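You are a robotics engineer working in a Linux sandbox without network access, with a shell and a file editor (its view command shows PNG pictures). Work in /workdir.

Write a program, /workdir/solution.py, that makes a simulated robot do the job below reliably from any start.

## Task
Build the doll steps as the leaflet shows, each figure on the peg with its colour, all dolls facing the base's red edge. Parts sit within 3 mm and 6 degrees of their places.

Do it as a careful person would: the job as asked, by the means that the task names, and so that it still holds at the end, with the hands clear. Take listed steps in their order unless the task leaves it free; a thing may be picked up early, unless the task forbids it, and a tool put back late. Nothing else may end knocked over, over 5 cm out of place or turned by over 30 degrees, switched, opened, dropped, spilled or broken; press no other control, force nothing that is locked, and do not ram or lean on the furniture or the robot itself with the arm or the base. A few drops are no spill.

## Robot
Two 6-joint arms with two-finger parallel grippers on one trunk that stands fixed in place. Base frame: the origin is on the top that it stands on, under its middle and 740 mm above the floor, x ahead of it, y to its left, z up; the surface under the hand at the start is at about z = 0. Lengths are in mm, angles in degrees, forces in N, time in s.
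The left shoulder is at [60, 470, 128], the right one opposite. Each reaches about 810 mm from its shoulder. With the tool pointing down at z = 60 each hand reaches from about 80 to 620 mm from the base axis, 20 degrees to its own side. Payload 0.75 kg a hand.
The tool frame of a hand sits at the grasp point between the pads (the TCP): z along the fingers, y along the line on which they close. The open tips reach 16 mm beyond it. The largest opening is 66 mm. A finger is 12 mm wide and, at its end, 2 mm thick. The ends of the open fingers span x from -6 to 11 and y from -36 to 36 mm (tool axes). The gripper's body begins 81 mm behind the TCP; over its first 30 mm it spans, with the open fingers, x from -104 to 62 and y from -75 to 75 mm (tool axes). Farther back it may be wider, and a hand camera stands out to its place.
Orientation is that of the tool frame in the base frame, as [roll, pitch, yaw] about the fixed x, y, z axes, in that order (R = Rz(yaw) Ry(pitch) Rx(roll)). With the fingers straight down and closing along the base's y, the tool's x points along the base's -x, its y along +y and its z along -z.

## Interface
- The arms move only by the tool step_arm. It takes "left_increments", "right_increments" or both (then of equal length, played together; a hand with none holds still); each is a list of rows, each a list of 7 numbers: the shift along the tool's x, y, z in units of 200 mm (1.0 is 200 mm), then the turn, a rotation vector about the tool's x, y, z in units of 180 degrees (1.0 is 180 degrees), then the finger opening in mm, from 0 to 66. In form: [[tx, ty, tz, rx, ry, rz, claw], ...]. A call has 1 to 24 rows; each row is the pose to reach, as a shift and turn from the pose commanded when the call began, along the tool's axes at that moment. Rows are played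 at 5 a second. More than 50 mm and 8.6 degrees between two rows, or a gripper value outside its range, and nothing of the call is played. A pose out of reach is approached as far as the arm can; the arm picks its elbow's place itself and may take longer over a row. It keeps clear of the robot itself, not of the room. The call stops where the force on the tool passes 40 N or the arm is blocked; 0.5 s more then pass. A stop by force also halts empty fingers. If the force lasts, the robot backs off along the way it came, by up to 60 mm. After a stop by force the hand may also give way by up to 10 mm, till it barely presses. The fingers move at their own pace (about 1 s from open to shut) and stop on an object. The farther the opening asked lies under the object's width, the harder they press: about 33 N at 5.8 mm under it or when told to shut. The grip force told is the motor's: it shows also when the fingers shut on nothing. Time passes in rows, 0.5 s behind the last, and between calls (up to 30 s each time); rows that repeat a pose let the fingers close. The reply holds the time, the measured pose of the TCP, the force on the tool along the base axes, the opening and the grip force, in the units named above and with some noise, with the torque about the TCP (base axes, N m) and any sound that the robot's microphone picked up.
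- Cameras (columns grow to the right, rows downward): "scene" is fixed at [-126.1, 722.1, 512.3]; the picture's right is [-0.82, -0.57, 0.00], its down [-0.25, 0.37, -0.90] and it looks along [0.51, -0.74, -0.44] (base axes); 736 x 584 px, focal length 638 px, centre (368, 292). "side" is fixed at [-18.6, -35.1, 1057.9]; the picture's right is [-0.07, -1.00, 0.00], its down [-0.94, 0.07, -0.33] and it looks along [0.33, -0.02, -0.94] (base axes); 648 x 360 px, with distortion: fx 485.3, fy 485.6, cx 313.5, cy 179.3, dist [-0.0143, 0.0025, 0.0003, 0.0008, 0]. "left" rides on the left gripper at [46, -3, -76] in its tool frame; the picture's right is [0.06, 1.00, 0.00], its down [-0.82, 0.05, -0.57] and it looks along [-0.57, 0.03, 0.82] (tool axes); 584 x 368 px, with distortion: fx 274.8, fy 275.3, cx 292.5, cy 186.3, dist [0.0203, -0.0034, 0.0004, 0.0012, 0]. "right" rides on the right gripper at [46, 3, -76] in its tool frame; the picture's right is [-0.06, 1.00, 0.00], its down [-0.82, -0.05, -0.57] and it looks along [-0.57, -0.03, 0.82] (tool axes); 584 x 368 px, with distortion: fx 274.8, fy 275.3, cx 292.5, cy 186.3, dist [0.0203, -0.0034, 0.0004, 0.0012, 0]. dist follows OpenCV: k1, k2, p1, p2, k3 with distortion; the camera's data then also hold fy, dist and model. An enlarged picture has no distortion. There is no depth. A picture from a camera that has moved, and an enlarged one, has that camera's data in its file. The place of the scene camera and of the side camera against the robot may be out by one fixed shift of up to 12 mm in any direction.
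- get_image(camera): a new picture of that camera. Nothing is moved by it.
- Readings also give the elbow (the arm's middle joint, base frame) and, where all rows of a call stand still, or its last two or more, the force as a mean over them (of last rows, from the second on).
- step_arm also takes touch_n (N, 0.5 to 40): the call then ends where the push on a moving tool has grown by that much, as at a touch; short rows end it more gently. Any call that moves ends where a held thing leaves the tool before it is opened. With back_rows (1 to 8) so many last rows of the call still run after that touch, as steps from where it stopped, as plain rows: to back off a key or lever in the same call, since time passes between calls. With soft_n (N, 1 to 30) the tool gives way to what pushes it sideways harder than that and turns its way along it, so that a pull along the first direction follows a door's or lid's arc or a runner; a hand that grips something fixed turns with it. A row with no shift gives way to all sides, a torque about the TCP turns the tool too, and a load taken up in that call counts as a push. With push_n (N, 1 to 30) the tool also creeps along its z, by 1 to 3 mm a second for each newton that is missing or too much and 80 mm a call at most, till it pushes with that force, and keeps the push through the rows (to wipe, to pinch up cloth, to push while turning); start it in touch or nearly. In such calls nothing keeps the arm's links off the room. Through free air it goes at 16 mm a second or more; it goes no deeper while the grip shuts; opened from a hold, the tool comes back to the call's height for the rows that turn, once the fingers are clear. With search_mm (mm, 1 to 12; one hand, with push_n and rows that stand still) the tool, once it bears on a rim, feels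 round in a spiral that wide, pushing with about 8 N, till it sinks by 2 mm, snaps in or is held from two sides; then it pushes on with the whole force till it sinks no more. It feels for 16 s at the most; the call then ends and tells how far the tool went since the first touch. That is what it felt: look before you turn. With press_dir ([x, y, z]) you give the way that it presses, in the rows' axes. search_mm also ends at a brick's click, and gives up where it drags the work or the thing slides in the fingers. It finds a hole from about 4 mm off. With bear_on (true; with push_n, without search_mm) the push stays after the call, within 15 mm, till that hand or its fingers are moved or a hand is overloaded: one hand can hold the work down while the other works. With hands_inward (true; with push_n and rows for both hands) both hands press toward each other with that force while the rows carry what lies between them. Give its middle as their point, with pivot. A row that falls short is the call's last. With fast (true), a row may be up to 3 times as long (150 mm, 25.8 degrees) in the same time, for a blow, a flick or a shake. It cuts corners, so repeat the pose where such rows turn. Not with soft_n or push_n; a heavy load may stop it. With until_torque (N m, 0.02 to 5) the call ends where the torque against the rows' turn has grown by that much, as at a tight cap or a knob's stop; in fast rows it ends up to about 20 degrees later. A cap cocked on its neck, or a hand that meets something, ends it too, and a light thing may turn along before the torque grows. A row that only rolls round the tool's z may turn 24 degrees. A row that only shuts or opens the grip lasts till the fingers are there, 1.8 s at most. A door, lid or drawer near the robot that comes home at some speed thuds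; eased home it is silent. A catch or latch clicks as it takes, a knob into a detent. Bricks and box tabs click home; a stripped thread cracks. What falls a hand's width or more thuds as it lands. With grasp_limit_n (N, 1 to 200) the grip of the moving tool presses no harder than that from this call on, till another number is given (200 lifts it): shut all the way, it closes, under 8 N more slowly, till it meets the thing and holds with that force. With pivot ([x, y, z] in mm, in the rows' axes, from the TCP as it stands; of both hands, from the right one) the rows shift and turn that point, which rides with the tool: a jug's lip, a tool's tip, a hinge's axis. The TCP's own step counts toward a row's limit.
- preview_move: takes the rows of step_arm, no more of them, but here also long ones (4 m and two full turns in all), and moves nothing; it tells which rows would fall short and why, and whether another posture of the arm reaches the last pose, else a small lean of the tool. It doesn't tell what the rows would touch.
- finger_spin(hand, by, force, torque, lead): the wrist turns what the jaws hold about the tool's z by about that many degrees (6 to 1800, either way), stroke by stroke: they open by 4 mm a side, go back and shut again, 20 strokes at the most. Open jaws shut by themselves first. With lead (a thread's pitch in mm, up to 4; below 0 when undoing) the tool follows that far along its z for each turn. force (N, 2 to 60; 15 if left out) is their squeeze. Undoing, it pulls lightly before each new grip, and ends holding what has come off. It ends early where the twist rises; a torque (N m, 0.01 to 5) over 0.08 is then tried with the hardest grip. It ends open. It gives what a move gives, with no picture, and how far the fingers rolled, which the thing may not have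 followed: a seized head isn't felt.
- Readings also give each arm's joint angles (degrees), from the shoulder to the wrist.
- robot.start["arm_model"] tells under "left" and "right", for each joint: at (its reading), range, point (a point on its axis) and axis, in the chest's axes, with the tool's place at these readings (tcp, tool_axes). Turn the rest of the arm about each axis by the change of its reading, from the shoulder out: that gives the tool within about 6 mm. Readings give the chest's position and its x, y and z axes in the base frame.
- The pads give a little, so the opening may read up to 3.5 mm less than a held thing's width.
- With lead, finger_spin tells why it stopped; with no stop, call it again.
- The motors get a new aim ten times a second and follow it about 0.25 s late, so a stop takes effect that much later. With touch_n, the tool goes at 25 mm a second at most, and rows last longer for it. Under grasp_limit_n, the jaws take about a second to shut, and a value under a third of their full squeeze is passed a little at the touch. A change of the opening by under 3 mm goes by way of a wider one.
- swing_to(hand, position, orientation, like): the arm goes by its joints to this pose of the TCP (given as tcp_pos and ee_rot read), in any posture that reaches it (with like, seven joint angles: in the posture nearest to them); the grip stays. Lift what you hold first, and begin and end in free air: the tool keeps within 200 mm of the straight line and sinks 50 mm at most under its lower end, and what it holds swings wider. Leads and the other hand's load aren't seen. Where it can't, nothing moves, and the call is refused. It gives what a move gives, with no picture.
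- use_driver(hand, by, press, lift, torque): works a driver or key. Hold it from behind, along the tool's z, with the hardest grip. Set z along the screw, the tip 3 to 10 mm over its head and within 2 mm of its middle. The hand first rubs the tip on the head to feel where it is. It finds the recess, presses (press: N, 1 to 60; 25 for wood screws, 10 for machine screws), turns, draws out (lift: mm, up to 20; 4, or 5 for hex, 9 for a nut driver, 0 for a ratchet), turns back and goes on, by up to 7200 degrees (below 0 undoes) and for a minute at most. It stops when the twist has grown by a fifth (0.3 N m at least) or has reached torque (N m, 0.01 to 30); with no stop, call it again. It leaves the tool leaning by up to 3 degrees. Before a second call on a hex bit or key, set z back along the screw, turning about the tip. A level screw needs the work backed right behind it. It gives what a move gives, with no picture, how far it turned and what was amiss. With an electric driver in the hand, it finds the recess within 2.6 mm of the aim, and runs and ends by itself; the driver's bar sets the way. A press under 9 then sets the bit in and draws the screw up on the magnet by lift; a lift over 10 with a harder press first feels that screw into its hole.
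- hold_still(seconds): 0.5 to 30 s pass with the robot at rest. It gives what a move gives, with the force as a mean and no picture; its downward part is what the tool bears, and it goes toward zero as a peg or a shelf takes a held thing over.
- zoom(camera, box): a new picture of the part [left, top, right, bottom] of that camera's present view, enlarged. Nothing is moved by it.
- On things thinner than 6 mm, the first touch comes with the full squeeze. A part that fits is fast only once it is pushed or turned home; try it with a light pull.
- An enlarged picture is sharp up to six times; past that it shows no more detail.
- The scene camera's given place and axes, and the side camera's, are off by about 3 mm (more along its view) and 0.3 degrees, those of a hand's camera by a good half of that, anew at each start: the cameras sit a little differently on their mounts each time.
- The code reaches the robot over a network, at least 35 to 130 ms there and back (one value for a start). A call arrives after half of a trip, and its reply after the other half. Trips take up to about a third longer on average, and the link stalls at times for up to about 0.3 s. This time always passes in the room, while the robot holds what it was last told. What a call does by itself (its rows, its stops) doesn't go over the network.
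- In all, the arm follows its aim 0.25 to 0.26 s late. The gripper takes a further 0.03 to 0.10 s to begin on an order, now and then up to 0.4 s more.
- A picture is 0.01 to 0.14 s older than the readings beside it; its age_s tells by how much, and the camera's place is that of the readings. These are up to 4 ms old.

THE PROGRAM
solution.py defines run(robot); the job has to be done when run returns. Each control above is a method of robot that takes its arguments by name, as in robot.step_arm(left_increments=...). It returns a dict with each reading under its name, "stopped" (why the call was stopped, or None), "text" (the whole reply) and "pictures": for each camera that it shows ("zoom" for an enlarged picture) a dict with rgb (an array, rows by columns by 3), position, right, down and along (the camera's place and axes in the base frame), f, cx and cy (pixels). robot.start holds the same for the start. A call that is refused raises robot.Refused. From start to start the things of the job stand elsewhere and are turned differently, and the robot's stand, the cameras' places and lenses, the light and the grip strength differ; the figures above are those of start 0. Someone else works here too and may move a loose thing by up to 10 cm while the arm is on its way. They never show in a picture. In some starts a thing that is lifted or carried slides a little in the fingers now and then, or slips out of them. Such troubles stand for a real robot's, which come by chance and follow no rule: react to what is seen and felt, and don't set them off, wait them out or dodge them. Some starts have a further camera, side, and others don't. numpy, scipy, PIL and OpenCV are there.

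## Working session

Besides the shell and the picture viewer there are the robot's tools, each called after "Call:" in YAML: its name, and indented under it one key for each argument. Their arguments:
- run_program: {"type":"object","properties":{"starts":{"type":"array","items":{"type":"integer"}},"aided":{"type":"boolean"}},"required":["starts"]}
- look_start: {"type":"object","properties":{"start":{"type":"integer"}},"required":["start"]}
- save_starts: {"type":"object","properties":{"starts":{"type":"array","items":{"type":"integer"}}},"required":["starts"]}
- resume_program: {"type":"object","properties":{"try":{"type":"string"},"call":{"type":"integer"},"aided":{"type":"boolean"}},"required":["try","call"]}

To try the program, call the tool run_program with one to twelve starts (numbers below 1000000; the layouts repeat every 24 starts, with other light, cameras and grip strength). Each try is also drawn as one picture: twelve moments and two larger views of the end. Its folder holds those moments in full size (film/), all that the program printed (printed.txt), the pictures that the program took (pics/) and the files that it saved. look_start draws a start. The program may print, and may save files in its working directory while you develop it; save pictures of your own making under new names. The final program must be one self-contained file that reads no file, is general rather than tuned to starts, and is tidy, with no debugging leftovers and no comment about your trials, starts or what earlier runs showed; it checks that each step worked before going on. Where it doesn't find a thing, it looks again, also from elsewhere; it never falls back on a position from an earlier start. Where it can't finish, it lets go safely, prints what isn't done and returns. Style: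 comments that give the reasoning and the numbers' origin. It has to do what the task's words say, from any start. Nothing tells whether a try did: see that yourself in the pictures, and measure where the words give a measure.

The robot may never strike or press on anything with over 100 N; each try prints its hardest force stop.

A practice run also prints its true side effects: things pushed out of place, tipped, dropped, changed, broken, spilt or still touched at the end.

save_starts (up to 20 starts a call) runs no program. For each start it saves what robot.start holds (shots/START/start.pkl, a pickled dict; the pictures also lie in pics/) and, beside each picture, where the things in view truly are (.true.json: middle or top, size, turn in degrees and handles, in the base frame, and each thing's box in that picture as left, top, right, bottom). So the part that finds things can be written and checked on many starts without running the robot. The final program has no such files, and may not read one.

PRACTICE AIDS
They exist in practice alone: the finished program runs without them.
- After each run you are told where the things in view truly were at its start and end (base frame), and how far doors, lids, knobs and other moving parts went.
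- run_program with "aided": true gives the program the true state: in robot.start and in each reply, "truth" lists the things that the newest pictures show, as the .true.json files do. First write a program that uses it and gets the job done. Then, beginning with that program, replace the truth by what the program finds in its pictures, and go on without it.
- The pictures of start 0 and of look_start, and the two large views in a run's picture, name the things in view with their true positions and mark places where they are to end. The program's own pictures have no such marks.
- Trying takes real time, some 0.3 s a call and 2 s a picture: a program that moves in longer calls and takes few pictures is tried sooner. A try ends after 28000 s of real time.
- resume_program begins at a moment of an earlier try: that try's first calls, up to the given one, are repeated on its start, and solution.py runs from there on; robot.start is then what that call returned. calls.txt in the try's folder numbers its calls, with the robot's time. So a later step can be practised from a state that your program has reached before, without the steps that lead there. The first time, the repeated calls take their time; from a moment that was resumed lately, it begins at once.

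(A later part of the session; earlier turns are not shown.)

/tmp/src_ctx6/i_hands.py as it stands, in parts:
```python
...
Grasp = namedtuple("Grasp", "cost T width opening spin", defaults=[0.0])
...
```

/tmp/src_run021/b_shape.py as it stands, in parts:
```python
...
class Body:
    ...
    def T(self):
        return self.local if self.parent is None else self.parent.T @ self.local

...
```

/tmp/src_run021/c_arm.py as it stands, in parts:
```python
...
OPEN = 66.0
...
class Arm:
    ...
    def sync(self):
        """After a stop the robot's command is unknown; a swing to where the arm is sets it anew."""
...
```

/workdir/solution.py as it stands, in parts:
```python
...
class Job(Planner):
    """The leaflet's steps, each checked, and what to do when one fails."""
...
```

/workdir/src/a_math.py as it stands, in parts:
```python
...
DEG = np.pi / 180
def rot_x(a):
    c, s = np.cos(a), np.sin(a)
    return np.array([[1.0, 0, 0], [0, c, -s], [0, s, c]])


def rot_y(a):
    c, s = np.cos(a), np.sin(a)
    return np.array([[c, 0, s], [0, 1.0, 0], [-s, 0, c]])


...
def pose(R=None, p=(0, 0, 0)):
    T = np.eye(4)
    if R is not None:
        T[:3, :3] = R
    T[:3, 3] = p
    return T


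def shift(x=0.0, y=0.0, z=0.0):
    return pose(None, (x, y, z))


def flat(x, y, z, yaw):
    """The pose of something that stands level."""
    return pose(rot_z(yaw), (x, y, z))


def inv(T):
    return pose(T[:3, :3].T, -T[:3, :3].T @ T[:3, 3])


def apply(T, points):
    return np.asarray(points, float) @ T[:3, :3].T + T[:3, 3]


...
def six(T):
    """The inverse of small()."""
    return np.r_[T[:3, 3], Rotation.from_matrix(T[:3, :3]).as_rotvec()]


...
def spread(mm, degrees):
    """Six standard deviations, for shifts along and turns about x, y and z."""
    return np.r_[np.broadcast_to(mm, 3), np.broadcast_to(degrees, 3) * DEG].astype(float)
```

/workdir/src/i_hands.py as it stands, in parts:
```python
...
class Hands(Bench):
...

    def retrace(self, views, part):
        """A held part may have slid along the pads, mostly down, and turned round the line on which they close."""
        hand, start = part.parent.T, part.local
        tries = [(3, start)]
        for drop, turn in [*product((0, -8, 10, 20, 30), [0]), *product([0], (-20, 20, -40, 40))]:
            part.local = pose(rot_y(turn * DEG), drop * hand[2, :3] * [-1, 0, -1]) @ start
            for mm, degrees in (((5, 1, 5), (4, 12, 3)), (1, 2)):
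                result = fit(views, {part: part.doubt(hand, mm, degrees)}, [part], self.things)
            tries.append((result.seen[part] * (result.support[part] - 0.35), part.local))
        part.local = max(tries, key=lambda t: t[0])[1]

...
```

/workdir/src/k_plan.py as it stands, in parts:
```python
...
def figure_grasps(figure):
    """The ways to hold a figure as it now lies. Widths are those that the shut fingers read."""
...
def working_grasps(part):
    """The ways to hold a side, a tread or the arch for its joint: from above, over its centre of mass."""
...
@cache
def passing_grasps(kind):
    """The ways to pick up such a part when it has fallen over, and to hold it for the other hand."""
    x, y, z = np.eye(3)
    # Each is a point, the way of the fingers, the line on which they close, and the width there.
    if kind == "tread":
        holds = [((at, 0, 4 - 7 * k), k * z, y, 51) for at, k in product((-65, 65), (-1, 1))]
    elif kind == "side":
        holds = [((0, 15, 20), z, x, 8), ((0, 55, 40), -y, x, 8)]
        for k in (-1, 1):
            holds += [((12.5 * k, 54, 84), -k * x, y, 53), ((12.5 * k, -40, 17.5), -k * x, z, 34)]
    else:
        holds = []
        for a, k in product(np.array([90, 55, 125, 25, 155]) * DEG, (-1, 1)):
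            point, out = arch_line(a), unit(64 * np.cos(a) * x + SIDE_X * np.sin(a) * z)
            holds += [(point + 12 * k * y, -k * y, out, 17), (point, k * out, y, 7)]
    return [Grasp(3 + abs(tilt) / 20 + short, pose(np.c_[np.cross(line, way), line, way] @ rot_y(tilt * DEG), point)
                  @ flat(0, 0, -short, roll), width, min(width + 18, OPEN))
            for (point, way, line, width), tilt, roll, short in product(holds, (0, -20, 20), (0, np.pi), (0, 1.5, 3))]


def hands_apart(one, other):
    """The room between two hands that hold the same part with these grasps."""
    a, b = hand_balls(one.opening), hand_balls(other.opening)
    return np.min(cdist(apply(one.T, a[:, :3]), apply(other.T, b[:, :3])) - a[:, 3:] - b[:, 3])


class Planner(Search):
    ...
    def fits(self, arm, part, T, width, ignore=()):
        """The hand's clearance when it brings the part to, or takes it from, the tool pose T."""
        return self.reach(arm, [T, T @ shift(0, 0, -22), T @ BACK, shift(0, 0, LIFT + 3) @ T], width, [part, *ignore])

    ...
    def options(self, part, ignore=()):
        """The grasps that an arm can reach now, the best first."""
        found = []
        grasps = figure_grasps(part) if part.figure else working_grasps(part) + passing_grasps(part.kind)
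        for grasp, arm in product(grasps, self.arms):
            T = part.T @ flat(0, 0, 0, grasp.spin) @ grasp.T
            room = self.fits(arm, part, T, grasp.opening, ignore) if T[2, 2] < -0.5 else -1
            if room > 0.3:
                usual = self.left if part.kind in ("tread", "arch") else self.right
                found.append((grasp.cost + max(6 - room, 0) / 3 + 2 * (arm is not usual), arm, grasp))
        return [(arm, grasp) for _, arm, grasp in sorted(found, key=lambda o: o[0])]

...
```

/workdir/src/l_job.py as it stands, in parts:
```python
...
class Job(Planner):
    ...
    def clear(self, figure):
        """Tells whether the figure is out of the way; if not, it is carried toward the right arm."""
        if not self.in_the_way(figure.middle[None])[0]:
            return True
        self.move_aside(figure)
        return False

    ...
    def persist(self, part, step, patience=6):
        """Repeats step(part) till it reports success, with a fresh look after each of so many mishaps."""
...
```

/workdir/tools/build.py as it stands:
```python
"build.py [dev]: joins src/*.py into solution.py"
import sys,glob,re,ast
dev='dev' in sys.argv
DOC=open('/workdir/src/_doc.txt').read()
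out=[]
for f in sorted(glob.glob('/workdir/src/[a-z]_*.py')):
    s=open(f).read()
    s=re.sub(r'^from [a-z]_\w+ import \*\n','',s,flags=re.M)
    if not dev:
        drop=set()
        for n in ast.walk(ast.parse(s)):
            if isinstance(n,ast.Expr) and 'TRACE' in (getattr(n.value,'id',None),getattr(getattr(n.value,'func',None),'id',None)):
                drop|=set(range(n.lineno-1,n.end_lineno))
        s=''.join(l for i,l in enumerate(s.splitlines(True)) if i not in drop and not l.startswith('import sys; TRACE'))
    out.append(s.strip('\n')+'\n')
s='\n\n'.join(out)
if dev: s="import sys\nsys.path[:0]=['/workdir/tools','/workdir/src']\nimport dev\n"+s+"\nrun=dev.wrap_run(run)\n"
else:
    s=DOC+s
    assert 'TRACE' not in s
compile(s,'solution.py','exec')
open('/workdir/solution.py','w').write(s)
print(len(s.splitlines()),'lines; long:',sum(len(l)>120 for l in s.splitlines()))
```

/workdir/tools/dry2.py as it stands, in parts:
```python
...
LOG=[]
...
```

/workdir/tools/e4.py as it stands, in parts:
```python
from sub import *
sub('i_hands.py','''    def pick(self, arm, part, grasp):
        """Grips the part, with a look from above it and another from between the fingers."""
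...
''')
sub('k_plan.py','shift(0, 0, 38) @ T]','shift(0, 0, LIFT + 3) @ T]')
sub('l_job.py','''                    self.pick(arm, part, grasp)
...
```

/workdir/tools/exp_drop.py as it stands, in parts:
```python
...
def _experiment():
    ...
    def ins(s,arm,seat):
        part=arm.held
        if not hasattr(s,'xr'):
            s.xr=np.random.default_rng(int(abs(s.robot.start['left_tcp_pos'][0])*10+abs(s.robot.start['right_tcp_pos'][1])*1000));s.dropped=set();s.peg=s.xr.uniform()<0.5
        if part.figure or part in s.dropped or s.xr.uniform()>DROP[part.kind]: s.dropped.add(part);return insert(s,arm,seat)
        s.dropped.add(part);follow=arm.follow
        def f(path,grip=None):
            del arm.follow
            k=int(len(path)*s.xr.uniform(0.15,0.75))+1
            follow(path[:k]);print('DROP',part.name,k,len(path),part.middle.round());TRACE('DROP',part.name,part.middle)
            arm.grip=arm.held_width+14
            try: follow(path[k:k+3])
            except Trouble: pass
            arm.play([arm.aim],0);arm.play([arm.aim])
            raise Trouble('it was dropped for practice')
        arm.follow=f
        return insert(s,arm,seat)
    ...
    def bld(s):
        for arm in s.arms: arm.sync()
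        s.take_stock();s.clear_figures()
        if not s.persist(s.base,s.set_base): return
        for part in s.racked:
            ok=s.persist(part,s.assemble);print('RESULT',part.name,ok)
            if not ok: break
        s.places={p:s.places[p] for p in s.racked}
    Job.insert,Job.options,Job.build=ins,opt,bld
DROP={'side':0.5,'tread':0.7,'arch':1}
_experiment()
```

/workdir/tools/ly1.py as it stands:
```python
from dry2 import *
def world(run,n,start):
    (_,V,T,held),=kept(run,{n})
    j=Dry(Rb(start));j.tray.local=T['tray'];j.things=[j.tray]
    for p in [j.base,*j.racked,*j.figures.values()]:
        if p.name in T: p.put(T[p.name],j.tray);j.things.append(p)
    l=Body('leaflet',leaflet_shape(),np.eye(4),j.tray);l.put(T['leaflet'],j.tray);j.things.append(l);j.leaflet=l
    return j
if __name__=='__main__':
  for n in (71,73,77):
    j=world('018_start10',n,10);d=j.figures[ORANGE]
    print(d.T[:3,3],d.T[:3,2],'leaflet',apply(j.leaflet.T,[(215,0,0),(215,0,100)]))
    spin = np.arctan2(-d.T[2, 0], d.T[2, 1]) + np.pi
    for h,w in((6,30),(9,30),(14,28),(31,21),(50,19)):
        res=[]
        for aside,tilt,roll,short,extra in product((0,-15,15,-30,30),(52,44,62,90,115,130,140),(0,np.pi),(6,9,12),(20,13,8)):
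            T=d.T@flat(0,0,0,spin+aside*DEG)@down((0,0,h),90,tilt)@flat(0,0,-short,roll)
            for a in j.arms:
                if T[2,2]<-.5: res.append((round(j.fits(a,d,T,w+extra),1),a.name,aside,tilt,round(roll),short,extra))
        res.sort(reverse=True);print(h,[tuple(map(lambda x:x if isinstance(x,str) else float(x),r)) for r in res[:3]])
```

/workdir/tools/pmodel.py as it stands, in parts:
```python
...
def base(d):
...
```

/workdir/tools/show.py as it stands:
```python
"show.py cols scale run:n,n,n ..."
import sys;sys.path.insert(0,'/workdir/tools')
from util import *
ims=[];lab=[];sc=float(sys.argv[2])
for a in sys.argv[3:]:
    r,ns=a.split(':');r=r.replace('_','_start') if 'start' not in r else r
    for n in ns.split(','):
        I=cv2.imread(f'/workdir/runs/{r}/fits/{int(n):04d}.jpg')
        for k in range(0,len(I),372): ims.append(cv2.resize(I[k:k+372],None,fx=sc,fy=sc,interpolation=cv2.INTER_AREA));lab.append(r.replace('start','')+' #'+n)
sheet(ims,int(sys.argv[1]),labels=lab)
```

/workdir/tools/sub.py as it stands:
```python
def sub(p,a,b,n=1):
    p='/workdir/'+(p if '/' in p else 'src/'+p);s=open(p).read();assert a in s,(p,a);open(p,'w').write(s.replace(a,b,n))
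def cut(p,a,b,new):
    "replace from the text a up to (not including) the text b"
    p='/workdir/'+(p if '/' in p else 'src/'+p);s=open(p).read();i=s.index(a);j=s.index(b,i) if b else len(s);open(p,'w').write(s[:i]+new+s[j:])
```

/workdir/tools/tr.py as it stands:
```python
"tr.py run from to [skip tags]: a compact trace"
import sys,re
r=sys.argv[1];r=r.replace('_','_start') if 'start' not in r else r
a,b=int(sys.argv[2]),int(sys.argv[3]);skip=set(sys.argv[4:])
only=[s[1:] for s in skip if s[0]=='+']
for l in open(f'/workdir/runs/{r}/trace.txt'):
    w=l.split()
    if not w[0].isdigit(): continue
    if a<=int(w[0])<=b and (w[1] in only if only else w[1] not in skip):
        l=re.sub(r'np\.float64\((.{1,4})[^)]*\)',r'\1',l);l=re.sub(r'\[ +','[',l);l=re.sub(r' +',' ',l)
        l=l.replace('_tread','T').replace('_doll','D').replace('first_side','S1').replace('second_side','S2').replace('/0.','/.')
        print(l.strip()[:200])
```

Call:
run_program:
  starts: [43,35,39,53,62,50]

```text
start 43: the program ran to its end; ended at 614 s after 720 calls; force stops 0; side effects: none; picture: runs/023_start43/film.png
truly, at the start (base frame, mm): grooved base middle [257.0, 20.0, 28.0], turned -16.0 degrees; stepped side middle [421.0, -187.0, 78.0], turned -90.0 degrees; stepped side middle [421.0, -242.0, 78.0], turned -90.0 degrees; green tread middle [395.0, 293.0, 35.0], turned -90.0 degrees; yellow doll middle [298.0, -383.0, 48.0], turned 32.0 degrees; blue doll middle [473.0, -325.0, 48.0], turned -40.0 degrees; pink doll middle [538.0, -255.0, 30.0], turned 23.0 degrees; white doll middle [217.0, -200.0, 48.0], turned -148.0 degrees; yellow tread middle [227.0, 293.0, 35.0], turned -90.0 degrees; purple doll middle [145.0, -325.0, 30.0], turned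 85.0 degrees; green doll middle [301.0, -187.0, 48.0], turned 73.0 degrees; orange doll middle [383.0, -388.0, 48.0], turned -127.0 degrees; red tread middle [311.0, 293.0, 35.0], turned -90.0 degrees; red doll middle [156.0, -252.0, 35.0], turned 59.0 degrees; toy water pot middle [410.0, -142.0, 48.0], turned -178.0 degrees; black doll middle [161.0, -150.0, 35.0], turned -131.0 degrees
truly, at the end (base frame, mm): grooved base middle [317.0, 1.0, 28.0], turned -30.0 degrees; stepped side middle [221.0, 58.0, 89.0], turned -30.0 degrees; stepped side middle [414.0, -55.0, 89.0], turned -30.0 degrees; green tread middle [291.0, -45.0, 73.0], turned -30.0 degrees; yellow doll middle [298.0, -383.0, 48.0], turned 32.0 degrees; blue doll middle [473.0, -325.0, 48.0], turned -40.0 degrees; pink doll middle [352.0, -314.0, 48.0], turned -63.0 degrees; white doll middle [217.0, -200.0, 48.0], turned -148.0 degrees; yellow tread middle [318.0, 2.0, 109.0], turned -30.0 degrees; purple doll middle [145.0, -325.0, 30.0], turned 85.0 degrees; green doll middle [301.0, -187.0, 48.0], turned 73.0 degrees; orange doll middle [383.0, -388.0, 48.0], turned -127.0 degrees; red tread middle [372.0, 114.0, 25.0], turned -28.0 degrees; red doll middle [156.0, -252.0, 35.0], turned 59.0 degrees; toy water pot middle [382.0, -522.0, 30.0], turned -78.0 degrees; black doll middle [161.0, -150.0, 35.0], turned -131.0 degrees
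DROP first side 13 17 [213.  55. 162.]
Trying again, as it was dropped for practice.
RESULT first side True
DROP second side 6 11 [ 424. -125.  119.]
Trying again, as it was dropped for practice.
Trying again, as the left arm fell short of its aim.
While putting it aside: there is no place to put the second side down.
RESULT second side True
RESULT green tread True
RESULT yellow tread True
DROP red tread 11 17 [349.  80. 209.]
Trying again, as it was dropped for practice.
Trying again, as no hand reaches the red tread.
Trying again, as no hand reaches the red tread.
RESULT red tread False
Not in place: red tread, arch.
cpu 102 s, real 940 s

start 35: the program ran to its end; ended at 835 s after 878 calls; force stops 0; side effects: none; picture: runs/023_start35/film.png
truly, at the start (base frame, mm): grooved base middle [329.0, 48.0, 28.0], turned -90.0 degrees; stepped side middle [421.0, -137.0, 78.0], turned -90.0 degrees; stepped side middle [421.0, -192.0, 78.0], turned -90.0 degrees; green tread middle [395.0, 343.0, 35.0], turned -90.0 degrees; yellow doll middle [551.0, -81.0, 30.0], turned 125.0 degrees; blue doll middle [430.0, -346.0, 48.0], turned -67.0 degrees; pink doll middle [295.0, -276.0, 48.0], turned 133.0 degrees; white doll middle [171.0, -206.0, 30.0], turned -95.0 degrees; yellow tread middle [227.0, 343.0, 35.0], turned -90.0 degrees; purple doll middle [147.0, 29.0, 30.0], turned 78.0 degrees; green doll middle [489.0, -256.0, 48.0], turned 24.0 degrees; orange doll middle [207.0, 32.0, 48.0], turned -2.0 degrees; red tread middle [311.0, 343.0, 35.0], turned -90.0 degrees; red doll middle [241.0, -149.0, 53.0], turned 118.0 degrees; toy water pot middle [308.0, -414.0, 30.0], turned -60.0 degrees; black doll middle [154.0, -281.0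, 35.0], turned -30.0 degrees
truly, at the end (base frame, mm): grooved base middle [314.0, 41.0, 28.0], turned -30.0 degrees; stepped side middle [218.0, 98.0, 89.0], turned -30.0 degrees; stepped side middle [411.0, -15.0, 89.0], turned -30.0 degrees; green tread middle [287.0, -4.0, 73.0], turned -30.0 degrees; yellow doll middle [390.0, -426.0, 30.0], turned -101.0 degrees; blue doll middle [430.0, -346.0, 48.0], turned -67.0 degrees; pink doll middle [295.0, -276.0, 48.0], turned 133.0 degrees; white doll middle [171.0, -206.0, 30.0], turned -95.0 degrees; yellow tread middle [314.0, 42.0, 109.0], turned -30.0 degrees; purple doll middle [390.0, -516.0, 30.0], turned -99.0 degrees; green doll middle [489.0, -256.0, 48.0], turned 24.0 degrees; orange doll middle [133.0, -131.0, 30.0], turned -11.0 degrees; red tread middle [342.0, 88.0, 145.0], turned -30.0 degrees; red doll middle [241.0, -149.0, 53.0], turned 118.0 degrees; toy water pot middle [308.0, -414.0, 30.0], turned -60.0 degrees; black doll middle [154.0, -281.0, 35.0], turned -30.0 degrees
DROP first side 5 17 [396. -94. 154.]
Trying again, as it was dropped for practice.
RESULT first side True
Trying again, as the second side is not where it was.
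DROP second side 4 11 [ 425. -130.  119.]
Trying again, as it was dropped for practice.
RESULT second side True
DROP green tread 9 21 [402. 181. 198.]
Trying again, as it was dropped for practice.
RESULT green tread True
DROP yellow tread 11 20 [328. 155. 253.]
Trying again, as it was dropped for practice.
RESULT yellow tread True
DROP red tread 7 18 [356. 258. 148.]
Trying again, as it was dropped for practice.
RESULT red tread True
DROP arch 4 18 [478. 324. 154.]
Trying again, as it was dropped for practice.
RESULT arch True
The doll steps are built.
cpu 131 s, real 1137 s

start 39: the program ran to its end; ended at 608 s after 649 calls; force stops 0; side effects: none; picture: runs/023_start39/film.png
truly, at the start (base frame, mm): grooved base middle [329.0, -2.0, 28.0], turned -90.0 degrees; stepped side middle [421.0, -187.0, 78.0], turned -90.0 degrees; stepped side middle [421.0, -242.0, 78.0], turned -90.0 degrees; green tread middle [395.0, 293.0, 35.0], turned -90.0 degrees; yellow doll middle [406.0, -485.0, 12.0], turned -163.0 degrees; blue doll middle [531.0, -110.0, 30.0], turned 83.0 degrees; pink doll middle [272.0, -308.0, 48.0], turned 21.0 degrees; white doll middle [476.0, -115.0, 48.0], turned -18.0 degrees; yellow tread middle [227.0, 293.0, 35.0], turned -90.0 degrees; purple doll middle [371.0, -381.0, 48.0], turned -36.0 degrees; green doll middle [462.0, -305.0, 48.0], turned -60.0 degrees; orange doll middle [471.0, -43.0, 48.0], turned 119.0 degrees; red tread middle [311.0, 293.0, 35.0], turned -90.0 degrees; red doll middle [196.0, -81.0, 53.0], turned -121.0 degrees; toy water pot middle [150.0, -140.0, 30.0], turned -122.0 degrees; black doll middle [495.0, -385.0, 53.0], turned 51.0 degrees
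truly, at the end (base frame, mm): grooved base middle [316.0, 1.0, 28.0], turned -33.0 degrees; stepped side middle [222.0, 63.0, 89.0], turned -33.0 degrees; stepped side middle [410.0, -59.0, 89.0], turned -33.0 degrees; green tread middle [287.0, -44.0, 73.0], turned -33.0 degrees; yellow doll middle [406.0, -485.0, 12.0], turned -163.0 degrees; blue doll middle [345.0, -315.0, 48.0], turned -62.0 degrees; pink doll middle [272.0, -308.0, 48.0], turned 21.0 degrees; white doll middle [325.0, -522.0, 30.0], turned -100.0 degrees; yellow tread middle [317.0, 2.0, 109.0], turned -33.0 degrees; purple doll middle [371.0, -381.0, 48.0], turned -36.0 degrees; green doll middle [462.0, -305.0, 48.0], turned -60.0 degrees; orange doll middle [166.0, -223.0, 30.0], turned -22.0 degrees; red tread middle [346.0, 46.0, 145.0], turned -33.0 degrees; red doll middle [271.0, -224.0, 53.0], turned -39.0 degrees; toy water pot middle [150.0, -140.0, 30.0], turned -122.0 degrees; black doll middle [495.0, -385.0, 53.0], turned 51.0 degrees
RESULT first side True
RESULT second side True
DROP green tread 4 21 [390. 297. 177.]
Trying again, as it was dropped for practice.
RESULT green tread True
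DROP yellow tread 9 17 [299. 163. 198.]
Trying again, as it was dropped for practice.
RESULT yellow tread True
RESULT red tread True
DROP arch 8 17 [424. 168. 202.]
Trying again, as it was dropped for practice.
RESULT arch True
The doll steps are built.
cpu 105 s, real 885 s

start 53: the program ran to its end; ended at 810 s after 906 calls; force stops 0; side effects: none; picture: runs/023_start53/film.png
truly, at the start (base frame, mm): grooved base middle [205.0, -23.0, 28.0], turned 175.0 degrees; stepped side middle [421.0, -187.0, 78.0], turned -90.0 degrees; stepped side middle [421.0, -242.0, 78.0], turned -90.0 degrees; green tread middle [395.0, 293.0, 35.0], turned -90.0 degrees; yellow doll middle [139.0, -359.0, 30.0], turned 106.0 degrees; blue doll middle [227.0, -471.0, 30.0], turned -23.0 degrees; pink doll middle [324.0, -474.0, 30.0], turned 125.0 degrees; white doll middle [507.0, -292.0, 48.0], turned -63.0 degrees; yellow tread middle [227.0, 293.0, 35.0], turned -90.0 degrees; purple doll middle [538.0, -90.0, 30.0], turned 92.0 degrees; green doll middle [156.0, -178.0, 30.0], turned -171.0 degrees; orange doll middle [129.0, -291.0, 30.0], turned 96.0 degrees; red tread middle [311.0, 293.0, 35.0], turned -90.0 degrees; red doll middle [493.0, -346.0, 53.0], turned 126.0 degrees; toy water pot middle [423.0, -305.0, 48.0], turned -90.0 degrees; black doll middle [403.0, -417.0, 53.0], turned -83.0 degrees
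truly, at the end (base frame, mm): grooved base middle [311.0, 0.0, 28.0], turned -32.0 degrees; stepped side middle [216.0, 59.0, 89.0], turned -32.0 degrees; stepped side middle [406.0, -59.0, 89.0], turned -32.0 degrees; green tread middle [283.0, -46.0, 73.0], turned -32.0 degrees; yellow doll middle [271.0, -220.0, 48.0], turned -39.0 degrees; blue doll middle [227.0, -471.0, 30.0], turned -23.0 degrees; pink doll middle [324.0, -474.0, 30.0], turned 125.0 degrees; white doll middle [507.0, -292.0, 48.0], turned -63.0 degrees; yellow tread middle [311.0, 0.0, 109.0], turned -32.0 degrees; purple doll middle [407.0, -504.0, 30.0], turned -97.0 degrees; green doll middle [156.0, -178.0, 30.0], turned -171.0 degrees; orange doll middle [129.0, -291.0, 30.0], turned 96.0 degrees; red tread middle [339.0, 47.0, 145.0], turned -31.0 degrees; red doll middle [493.0, -346.0, 53.0], turned 126.0 degrees; toy water pot middle [423.0, -305.0, 48.0], turned -90.0 degrees; black doll middle [403.0, -417.0, 53.0], turned -83.0 degrees
DROP first side 5 18 [ 401. -148.  152.]
Trying again, as it was dropped for practice.
RESULT first side True
Trying again, as the second side is not where it was.
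RESULT second side True
DROP green tread 9 21 [405. 134. 205.]
Trying again, as it was dropped for practice.
RESULT green tread True
DROP yellow tread 6 17 [259. 256. 186.]
Trying again, as it was dropped for practice.
RESULT yellow tread True
RESULT red tread True
DROP arch 7 18 [444. 198. 186.]
Trying again, as it was dropped for practice.
RESULT arch True
The doll steps are built.
cpu 123 s, real 1121 s

start 62: the program ran to its end; ended at 664 s after 746 calls; force stops 0; side effects: none; picture: runs/023_start62/film.png
truly, at the start (base frame, mm): grooved base middle [329.0, -2.0, 28.0], turned -90.0 degrees; stepped side middle [421.0, -187.0, 78.0], turned -90.0 degrees; stepped side middle [421.0, -242.0, 78.0], turned -90.0 degrees; green tread middle [395.0, 293.0, 35.0], turned -90.0 degrees; yellow doll middle [233.0, -438.0, 25.0], turned -172.0 degrees; blue doll middle [330.0, -453.0, 30.0], turned -103.0 degrees; pink doll middle [530.0, -286.0, 30.0], turned 74.0 degrees; white doll middle [145.0, -142.0, 30.0], turned -10.0 degrees; yellow tread middle [227.0, 293.0, 35.0], turned -90.0 degrees; purple doll middle [153.0, -10.0, 30.0], turned -69.0 degrees; green doll middle [431.0, -418.0, 48.0], turned -86.0 degrees; orange doll middle [135.0, -317.0, 30.0], turned -146.0 degrees; red tread middle [311.0, 293.0, 35.0], turned -90.0 degrees; red doll middle [553.0, -68.0, 35.0], turned -139.0 degrees; toy water pot middle [164.0, -88.0, 30.0], turned 29.0 degrees; black doll middle [249.0, -269.0, 53.0], turned 126.0 degrees
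truly, at the end (base frame, mm): grooved base middle [318.0, 3.0, 28.0], turned -31.0 degrees; stepped side middle [223.0, 62.0, 89.0], turned -31.0 degrees; stepped side middle [414.0, -55.0, 89.0], turned -31.0 degrees; green tread middle [290.0, -42.0, 73.0], turned -31.0 degrees; yellow doll middle [234.0, -438.0, 25.0], turned -169.0 degrees; blue doll middle [330.0, -453.0, 30.0], turned -103.0 degrees; pink doll middle [530.0, -286.0, 30.0], turned 74.0 degrees; white doll middle [145.0, -142.0, 30.0], turned -10.0 degrees; yellow tread middle [319.0, 4.0, 109.0], turned -31.0 degrees; purple doll middle [395.0, -517.0, 30.0], turned -100.0 degrees; green doll middle [431.0, -418.0, 48.0], turned -86.0 degrees; orange doll middle [135.0, -317.0, 30.0], turned -146.0 degrees; red tread middle [347.0, 49.0, 145.0], turned -31.0 degrees; red doll middle [363.0, -322.0, 53.0], turned -64.0 degrees; toy water pot middle [164.0, -88.0, 30.0], turned 29.0 degrees; black doll middle [249.0, -269.0, 53.0], turned 126.0 degrees
RESULT first side True
RESULT second side True
DROP green tread 10 21 [391. 102. 209.]
Trying again, as it was dropped for practice.
RESULT green tread True
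DROP yellow tread 9 17 [306. 160. 198.]
Trying again, as it was dropped for practice.
RESULT yellow tread True
RESULT red tread True
DROP arch 6 18 [454. 224. 175.]
Trying again, as it was dropped for practice.
RESULT arch True
The doll steps are built.
cpu 110 s, real 998 s

start 50: the program ran to its end; ended at 722 s after 819 calls; force stops 0; side effects: none; picture: runs/023_start50/film.png
truly, at the start (base frame, mm): grooved base middle [342.0, 65.0, 28.0], turned -91.0 degrees; stepped side middle [431.0, -122.0, 78.0], turned -91.0 degrees; stepped side middle [430.0, -177.0, 78.0], turned -91.0 degrees; green tread middle [413.0, 359.0, 35.0], turned -91.0 degrees; yellow doll middle [204.0, 62.0, 48.0], turned -64.0 degrees; blue doll middle [503.0, 34.0, 48.0], turned 147.0 degrees; pink doll middle [146.0, -49.0, 12.0], turned 75.0 degrees; white doll middle [467.0, -54.0, 48.0], turned 138.0 degrees; yellow tread middle [245.0, 361.0, 35.0], turned -91.0 degrees; purple doll middle [269.0, -132.0, 48.0], turned 72.0 degrees; green doll middle [402.0, -310.0, 48.0], turned -141.0 degrees; orange doll middle [206.0, -244.0, 48.0], turned -7.0 degrees; red tread middle [329.0, 360.0, 35.0], turned -91.0 degrees; red doll middle [162.0, -140.0, 35.0], turned 98.0 degrees; toy water pot middle [152.0, -283.0, 30.0], turned -89.0 degrees; black doll middle [508.0, -229.0, 53.0], turned 158.0 degrees
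truly, at the end (base frame, mm): grooved base middle [330.0, 58.0, 28.0], turned -32.0 degrees; stepped side middle [235.0, 117.0, 89.0], turned -32.0 degrees; stepped side middle [425.0, -1.0, 89.0], turned -32.0 degrees; green tread middle [301.0, 13.0, 73.0], turned -32.0 degrees; yellow doll middle [387.0, -418.0, 30.0], turned -82.0 degrees; blue doll middle [299.0, -237.0, 48.0], turned -62.0 degrees; pink doll middle [146.0, -49.0, 12.0], turned 75.0 degrees; white doll middle [386.0, -523.0, 30.0], turned -99.0 degrees; yellow tread middle [330.0, 58.0, 109.0], turned -32.0 degrees; purple doll middle [269.0, -132.0, 48.0], turned 72.0 degrees; green doll middle [402.0, -310.0, 48.0], turned -141.0 degrees; orange doll middle [206.0, -244.0, 48.0], turned -7.0 degrees; red tread middle [394.0, 172.0, 25.0], turned -27.0 degrees; red doll middle [162.0, -140.0, 35.0], turned 98.0 degrees; toy water pot middle [152.0, -283.0, 30.0], turned -89.0 degrees; black doll middle [508.0, -229.0, 53.0], turned 158.0 degrees
RESULT first side True
DROP second side 10 17 [428. -40. 159.]
Trying again, as it was dropped for practice.
RESULT second side True
DROP green tread 11 21 [382. 135. 202.]
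Trying again, as it was dropped for practice.
RESULT green tread True
DROP yellow tread 8 20 [310. 282. 228.]
Trying again, as it was dropped for practice.
Trying again, as the left arm stopped in row 9 (left hand): the held thing left the tool; the commanded pose is now the measured one.
RESULT yellow tread True
DROP red tread 11 17 [364. 141. 202.]
Trying again, as it was dropped for practice.
Trying again, as no hand reaches the red tread.
Trying again, as no hand reaches the red tread.
RESULT red tread False
Not in place: red tread, arch.
cpu 125 s, real 1057 s
```

```bash
cd /workdir; for n in 43 35 39 53 62 50; do echo "== $n"; python3 tools/tr.py 023_$n 0 9000 +DROP +take +meeting +TROUBLE +aside +BLOCKED +ADRIFT +noway | sed -n '/DROP/,$p' | awk '{ if ($2=="take") print $1,"take",$3,$5,$6,$7,$8,"cost",$NF; else if ($2=="meeting") print $1,"meet",$3,$4,$5,$6,$7,$8; else print substr($0,1,70)}' | tr '\n' ';' | cut -c1-1500; echo; done; python3 tools/show.py 2 1 023_43:$(grep ' fit ' runs/023_start43/trace.txt | tail -3 | head -2 | sed 's/.*#\([0-9]*\).*/\1/' | paste -sd,) 023_50:$(grep ' fit ' runs/023_start50/trace.txt | tail -3 | head -2| sed 's/.*#\([0-9]*\).*/\1/' | paste -sd,)
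```

```text
== 43
362 DROP first side [213.14 55.46 161.96];367 TROUBLE first side it was dropped for practice;373 aside first side [420.62 -182.57 18. ] -89.09 1.00;420 take first right [0. 15. 55. cost 0.00;485 take second right [0. 15. 55. cost 0.00;501 DROP second side [423.69 -124.53 118.9 ];505 TROUBLE second side it was dropped for practice;541 take second right [12.5 -40. 17.5 cost 3.00;554 meet second side right [0. 15. 55.;620 BLOCKED;635 TROUBLE second side the left arm fell short of its aim;637 aside second side [427.18 -127.61 30.41] -43.51 0.31;662 take second right [0. 15. 55. cost 0.00;769 take green left [0. 0. 13. cost 0.50;832 take yellow left [0. 0. 11. cost 0.00;884 take red left [0. 0. 11. cost 0.00;901 DROP red tread [348.92 79.91 208.65];904 TROUBLE red tread it was dropped for practice;926 TROUBLE red tread no hand reaches the red tread;932 TROUBLE red tread no hand reaches the red tread;

== 35
409 DROP first side [396.22 -93.67 154.06];413 TROUBLE first side it was dropped for practice;445 take first right [-15.5 -40. 17.5 cost 6.00;464 meet first side right [0. 15. 55.;531 take second right [0. 15. 55. cost 0.00;537 TROUBLE second side the second side is not where it was;559 take second right [0. 15. 55. cost 0.00;574 DROP second side [424.89 -129.54 119.03];576 TROUBLE second side it was dropped for practice;595 take second right [12.5 -40. 17.5 cost 3.00;613 meet second side right [0. 15. 55.;646 meet second side left [-12.5 -40. 17.5;672 meet second side right [0. 15. 55.;760 take green left [0. 0. 13. cost 0.50;782 DROP green tread [401.73 181.32 197.82];785 TROUBLE green tread it was dropped for practice;803 take green left [-25. 0. 13.8 cost 1.70;852 take yellow left [0. 0. 11. cost 0.00;872 DROP yellow tread [327.97 155.11 253.07];874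 TROUBLE yellow tread it was dropped for practice;895 take yellow left [25. 0. 13.8 cost 2.50;952 take red left [0. 0. 11. cost 0.00;971 DROP red tread [355.96 258.3 148.22];974 TROUBLE red tread it was dropped for practice;995 take red left [0. 0. 13. cost 0.50;1042 take arch [0. 0. 94. 0. cost 0.00;1057 DROP arch [478.03 324.18 153.8 ];1060 TROUBLE arch it was dropped for practice;1081 take arch [0. 0. 94. 0. cost 0.00;

== 39
544 DROP green tread [390.05 296.55 177.02];546 TROUBLE green tread it was dropped for practice;567 take green left [0. 0. 13.8 cost 0.70;626 take yellow left [0. 0. 11. cost 0.00;646 DROP yellow tread [299.25 162.96 198.21];649 TROUBLE yellow tread it was dropped for practice;672 take yellow left [-25. 0. 13.8 cost 1.70;756 take red left [0. 0. 11. cost 0.00;797 take arch [0. 0. 94. 0. cost 0.00;812 DROP arch [424.08 167.97 201.88];816 TROUBLE arch it was dropped for practice;833 take arch [0. 0. 94. 0. cost 0.00;

== 53
411 DROP first side [401.34 -148.08 152.2 ];415 TROUBLE first side it was dropped for practice;437 take first right [-12.5 54. 84. cost 3.00;457 meet first side right [0. 15. 20.;481 meet first side left [0. 30. 85.;488 meet first side left [0. 30. 85.;566 take second right [0. 15. 55. cost 0.00;570 TROUBLE second side the second side is not where it was;594 take second right [0. 15. 55. cost 0.00;650 BLOCKED;727 take green left [0. 0. 13. cost 0.50;747 DROP green tread [404.65 134.28 205.35];750 TROUBLE green tread it was dropped for practice;768 take green left [0. 0. 13.8 cost 0.70;814 take yellow left [0. 0. 11. cost 0.00;831 DROP yellow tread [259.29 256.14 186.39];834 TROUBLE yellow tread it was dropped for practice;854 take yellow left [0. 0. 13.8 cost 0.70;906 take red left [0. 0. 11. cost 0.00;953 take arch [0. 0. 94. 0.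 cost 0.00;971 DROP arch [443.89 197.68 185.94];974 TROUBLE arch it was dropped for practice;993 take arch [101.51 12. 56.55 83.52 cost 3.00;1012 meet arch left [-64.24 0. 81.93 0.;1041 meet arch right [0. 0. 94. 0.;1092 BLOCKED;

== 62
487 DROP green tread [391.33 102.17 209.47];491 TROUBLE green tread it was dropped for practice;508 take green left [-28. -3. 25. cost 8.00;564 take green left [0. 0. 11. cost 0.00;618 BLOCKED;651 take yellow left [0. 0. 11. cost 0.00;672 DROP yellow tread [305.93 159.61 198.16];674 TROUBLE yellow tread it was dropped for practice;698 take yellow left [0. -9. 25. cost 8.00;787 take red left [0. 0. 11. cost 0.00;832 take arch [0. 0. 94. 0. cost 0.00;846 DROP arch [453.71 224.1 174.75];849 TROUBLE arch it was dropped for practice;869 take arch [101.51 12. 56.55 83.52 cost 3.00;892 meet arch left [-64.24 0. 81.93 0.;923 meet arch right [0. 0. 94. 0.;

== 50
494 DROP second side [427.75 -39.51 158.72];496 TROUBLE second side it was dropped for practice;515 take second right [12.5 -40. 17.5 cost 3.00;528 meet second side right [0. 15. 55.;584 BLOCKED;620 BLOCKED;665 BLOCKED;700 take green left [0. 0. 13. cost 0.50;758 DROP green tread [382.31 135.32 201.76];762 TROUBLE green tread it was dropped for practice;785 take green left [0. 0. 13.8 cost 1.50;834 BLOCKED;871 take yellow left [0. 0. 11. cost 0.00;890 DROP yellow tread [310.28 281.52 227.72];893 TROUBLE yellow tread it was dropped for practice;913 take yellow left [25. 0. 13. cost 2.30;931 TROUBLE yellow tread the left arm stopped in row 9 (left hand): th;954 take yellow left [0. 0. 11. cost 0.00;993 take red left [0. 0. 11. cost 0.00;1015 DROP red tread [364.3 140.6 202.07];1018 TROUBLE red tread it was dropped for practice;1045 TROUBLE red tread no hand reaches the red tread;1050 TROUBLE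 red tread no hand reaches the red tread;
```

View /workdir/view/a.png

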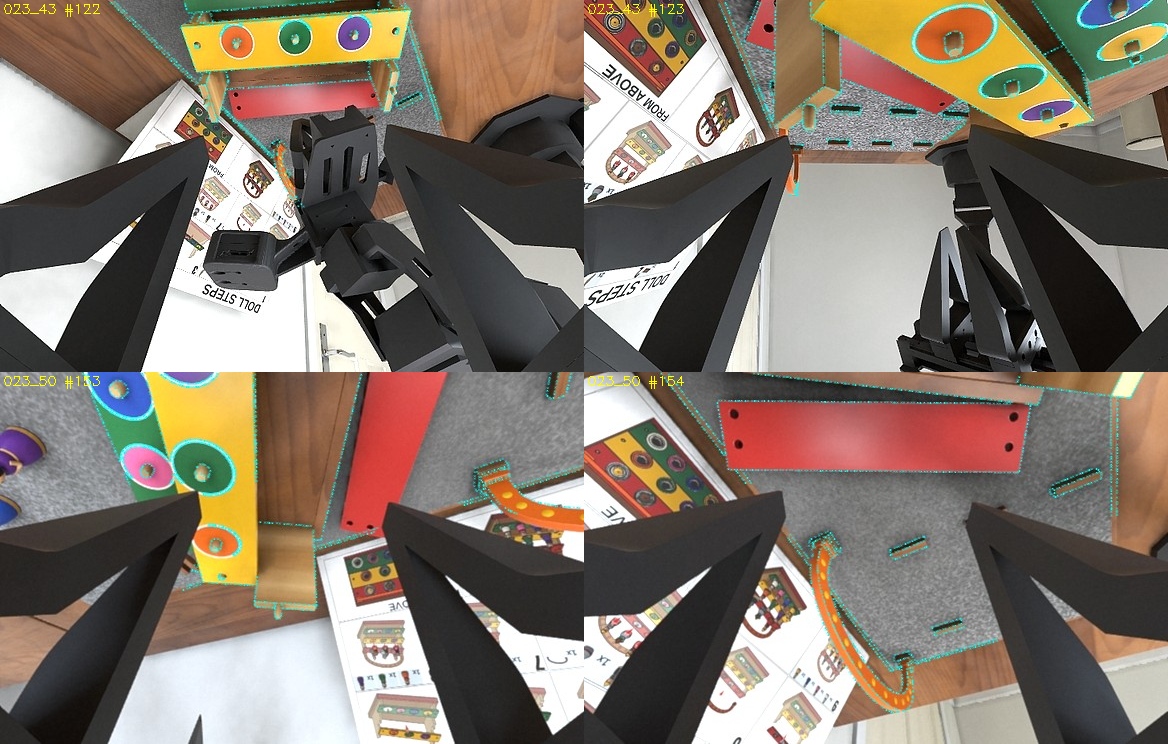

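```bash
cd /workdir/tools; python3 - <<'E'
from sub import *
sub('k_plan.py','for at, k in product((-65, 65), (-1, 1))]','for at, k in product((-65, 65, -40, 40, -15, 15), (-1, 1))]')
E
cat > pg2.py <<'E'
from ly1 import *
for run,n,st in (('023_start43',123,43),('023_start50',154,50)):
    j=world(run,n,st);t=j.treads[2]
    j.base.seated=True
    for p in j.racked[:4]: p.seated=True
    for a in j.arms: a.sync()
    print(six(inv(j.base.T)@t.T)/spread(1,1), apply(inv(j.base.T)@t.T,list(product((-124,124),(-26,26),(0,)))).round())
    best=sorted([(round(j.fits(a,t,t.T@g.T,g.opening),1),a.name,g.T[:3,3].round().tolist(),g.cost) for g in passing_grasps('tread') for a in j.arms if (t.T@g.T)[2,2]<-.5],reverse=True)[:5];print(best)
    LOG.clear();print(j.persist(t,j.assemble),[a[:4] for a in LOG if a[0] in('take','aside','TROUBLE','meeting')])
E
python3 pg2.py
```

```text
[  -9.36  124.17   16.56    4.66 -178.84   -9.19] [[ 116.  105.   12.]
 [ 113.  157.   18.]
 [-132.   92.   15.]
 [-135.  143.   21.]]
[(np.float64(-7.1), 'left', [65.0, 0.0, -6.0], 6.0), (np.float64(-7.2), 'left', [65.0, 0.0, -6.0], 6.0), (np.float64(-7.8), 'left', [15.0, 0.0, -6.0], 6.0), (np.float64(-8.1), 'left', [40.0, 0.0, -6.0], 6.0), (np.float64(-8.1), 'left', [15.0, 0.0, -6.0], 6.0)]
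Trying again, as no hand reaches the red tread.
Trying again, as no hand reaches the red tread.
False [('TROUBLE', 'red tread', NoWay('no hand reaches the red tread')), ('TROUBLE', 'red tread', NoWay('no hand reaches the red tread'))]
[  -6.12  128.88   15.78 -164.73   -6.98    1.13] [[-132.  143.   23.]
 [-128.   93.    9.]
 [ 115.  164.   22.]
 [ 120.  114.    9.]]
[(np.float64(-6.1), 'left', [65.0, 0.0, -6.0], 6.0), (np.float64(-6.1), 'left', [65.0, 0.0, -6.0], 6.0), (np.float64(-6.5), 'left', [40.0, 0.0, -6.0], 6.0), (np.float64(-7.0), 'left', [40.0, 0.0, -6.0], 6.0), (np.float64(-7.5), 'left', [40.0, 0.0, -4.0], 4.5)]
Trying again, as no hand reaches the red tread.
Trying again, as no hand reaches the red tread.
False [('TROUBLE', 'red tread', NoWay('no hand reaches the red tread')), ('TROUBLE', 'red tread', NoWay('no hand reaches the red tread'))]
```

```bash
cd /workdir/tools; cat > pg3.py <<'E'
from ly1 import *
for run,n,st in (('023_start43',123,43),('023_start50',154,50)):
    j=world(run,n,st);t=j.treads[2];x,y,z=np.eye(3);res=[]
    for at,aside,lean,tilt,roll,short,a in product((-100,-65,-40,-15,15,40,65,100),(0,-5,5),(0,-8,8,-15,15),(0,-20,20),(0,np.pi),(0,3,6,9),j.arms):
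        T=t.T@pose(np.c_[np.cross(y,z),y,z]@rot_x(lean*DEG)@rot_y(tilt*DEG),(at,aside,-3))@flat(0,0,-short,roll)
        res.append((round(float(j.fits(a,t,T,66)),1),a.name,at,aside,lean,tilt,round(roll),short))
    res.sort(reverse=True)
    for k in (0,3,6,9): print([r for r in res if r[-1]==k][:4])
E
python3 pg3.py
```

```text
[(-1.8, 'left', -65, 5, 15, 0, 3, 0), (-1.9, 'left', -40, 5, 15, 0, 0, 0), (-1.9, 'left', -65, 5, 15, 0, 0, 0), (-2.0, 'left', -40, 5, 15, 0, 3, 0)]
[(0.4, 'left', -65, 5, 15, 0, 3, 3), (0.3, 'left', -65, 5, 15, -20, 3, 3), (0.3, 'left', -100, 5, 15, -20, 3, 3), (0.1, 'left', -65, 5, 15, 0, 0, 3)]
[(2.8, 'left', -100, 5, 15, -20, 3, 6), (1.9, 'left', -65, 5, 15, 0, 3, 6), (1.7, 'left', -65, 5, 15, 0, 0, 6), (1.2, 'left', -65, 5, 15, -20, 3, 6)]
[(4.4, 'left', -100, 5, 15, -20, 3, 9), (2.9, 'left', -100, 5, 15, -20, 0, 9), (2.8, 'left', -65, 5, 15, 0, 3, 9), (2.8, 'left', -65, 5, 15, -20, 3, 9)]
[(1.9, 'left', 100, -5, -15, 20, 0, 0), (1.1, 'left', 100, -5, -15, 20, 3, 0), (0.2, 'left', 65, -5, -15, 20, 0, 0), (-0.3, 'left', 65, -5, -15, 0, 3, 0)]
[(2.6, 'left', 100, -5, -15, 20, 3, 3), (2.4, 'left', 100, -5, -15, 20, 0, 3), (0.6, 'left', 65, -5, -15, 0, 3, 3), (0.3, 'left', 65, -5, -15, 20, 0, 3)]
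[(2.9, 'left', 100, -5, -15, 20, 0, 6), (2.8, 'left', 100, -5, -15, 20, 3, 6), (2.3, 'left', 65, -5, -15, 0, 3, 6), (1.4, 'left', 65, -5, -15, 20, 0, 6)]
[(4.6, 'left', 65, -5, -15, 0, 3, 9), (3.8, 'left', 100, -5, -15, 20, 3, 9), (3.8, 'left', 40, -5, -15, 0, 0, 9), (3.5, 'left', 100, -5, -15, 20, 0, 9)]
```

```bash
cd /workdir/tools; python3 - <<'E'
from sub import *
sub('k_plan.py','for at, k in product((-65, 65, -40, 40, -15, 15), (-1, 1))]','for at, k in product((-65, 65, -100, 100), (-1, 1))]')
sub('k_plan.py','''def passing_grasps(kind):
    """The ways to pick up such a part when it has fallen over, and to hold it for the other hand."""''','''def passing_grasps(kind, away=0):
    """The ways to pick up such a part when it has fallen over, and to hold it for the other hand.

    With away (1 or -1), the hand shifts and leans to one side, off something that the part lies against.
    """''')
cut('k_plan.py','    return [Grasp(3 + abs(tilt) / 20 + short','\n\ndef hands_apart','''    aside = pose(rot_x(15 * DEG * away), (0, 5 * away, 0))
    return [Grasp(3 + abs(tilt) / 20 + short + 6 * abs(away), pose(np.c_[np.cross(line, way), line, way], point)
                  @ aside @ pose(rot_y(tilt * DEG)) @ flat(0, 0, -short, roll), width, min(width + 18, OPEN))
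            for (point, way, line, width), tilt, roll, short in product(holds, (0, -20, 20), (0, np.pi), (0, 1.5, 3))]
''')
sub('k_plan.py','''        grasps = figure_grasps(part) if part.figure else working_grasps(part) + passing_grasps(part.kind)
''','''        grasps = (figure_grasps(part) if part.figure else
                  sum((passing_grasps(part.kind, away) for away in (0, -1, 1)), working_grasps(part)))
''')
cut('i_hands.py','    def retrace(','            for mm, degrees in (((5','''    def retrace(self, views, part):
        """A held part may have slid along the pads, mostly down, or turned round the line on which they close,
        or come to lie flat against them."""
        hand, start = part.parent.T, part.local
        tries = [(3, start)]
        for change in [*(shift(*drop * hand[2, :3] * [-1, 0, -1]) for drop in (0, -8, 10, 20, 30)),
                       *(pose(rot_y(turn * DEG)) for turn in (-20, 20, -40, 40)),
                       *(pose(rot_x(turn * DEG)) for turn in (-13, 13))]:
            part.local = change @ start
''')
E
sed -n '/def retrace/,/def confirm/p' ../src/i_hands.py; time python3 pg2.py | cut -c1-600
```

```text
    def retrace(self, views, part):
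        """A held part may have slid along the pads, mostly down, or turned round the line on which they close,
        or come to lie flat against them."""
        hand, start = part.parent.T, part.local
        tries = [(3, start)]
        for change in [*(shift(*drop * hand[2, :3] * [-1, 0, -1]) for drop in (0, -8, 10, 20, 30)),
                       *(pose(rot_y(turn * DEG)) for turn in (-20, 20, -40, 40)),
                       *(pose(rot_x(turn * DEG)) for turn in (-13, 13))]:
            part.local = change @ start
            for mm, degrees in (((5, 1, 5), (4, 12, 3)), (1, 2)):
                result = fit(views, {part: part.doubt(hand, mm, degrees)}, [part], self.things)
            tries.append((result.seen[part] * (result.support[part] - 0.35), part.local))
        part.local = max(tries, key=lambda t: t[0])[1]

    def confirm(self, views, part, doubt=None):
[  -9.36  124.17   16.56    4.66 -178.84   -9.19] [[ 116.  105.   12.]
 [ 113.  157.   18.]
 [-132.   92.   15.]
 [-135.  143.   21.]]
[(np.float64(-7.1), 'left', [65.0, 0.0, -6.0], 6.0), (np.float64(-7.2), 'left', [65.0, 0.0, -6.0], 6.0), (np.float64(-8.6), 'left', [65.0, 0.0, -4.0], 4.5), (np.float64(-8.7), 'left', [99.0, 0.0, -6.0], 7.0), (np.float64(-8.7), 'left', [65.0, 0.0, -4.0], 4.5)]
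True [('take', 'red tread', 'left', array([-65.  ,   5.78,  -5.9 ,   0.  , -23.49, 178.46])), ('meeting', 'red tread', 'left', array([ 100.,    0.,   11.,   -0., -160.,   -0.])), ('meeting', 'red tread', 'right', array([  0.,   0.,  11.,   0., 160.,   0.]))]
[  -6.12  128.88   15.78 -164.73   -6.98    1.13] [[-132.  143.   23.]
 [-128.   93.    9.]
 [ 115.  164.   22.]
 [ 120.  114.    9.]]
[(np.float64(-6.1), 'left', [65.0, 0.0, -6.0], 6.0), (np.float64(-6.1), 'left', [65.0, 0.0, -6.0], 6.0), (np.float64(-7.6), 'left', [65.0, 0.0, -4.0], 4.5), (np.float64(-7.6), 'left', [65.0, 0.0, -4.0], 4.5), (np.float64(-7.7), 'left', [100.0, 0.0, -3.0], 4.0)]
True [('take', 'red tread', 'left', array([100.  ,  -5.  ,  -3.  , -14.85,  19.89,  -2.62])), ('meeting', 'red tread', 'left', array([-100.  ,    0.  ,   -3.  ,   31.26,    0.  ,  177.27])), ('meeting', 'red tread', 'right', array([  0.,   0.,  11.,   0., 160.,   0.]))]
real	0m10.002s
user	0m9.897s
sys	0m0.068s
```

```bash
cd /workdir; python3 - <<'E'
s=open('tools/exp_drop.py').read()
s=s.replace("if part.figure or part in s.dropped or","if part in s.dropped or").replace("Job.insert,Job.options,Job.build=ins,opt,bld","Job.insert=ins")
s=s.replace("DROP={'side':0.5,'tread':0.7,'arch':1}","DROP={'side':0,'tread':0,'arch':0,'doll':0.45,'pot':0.6}").replace("uniform(0.15,0.75)","uniform(0.15,0.85)")
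open('tools/exp_drop2.py','w').write(s)
E
python3 tools/build.py dev; cat tools/exp_drop2.py >> solution.py
```

```text
2548 lines; long: 8
```

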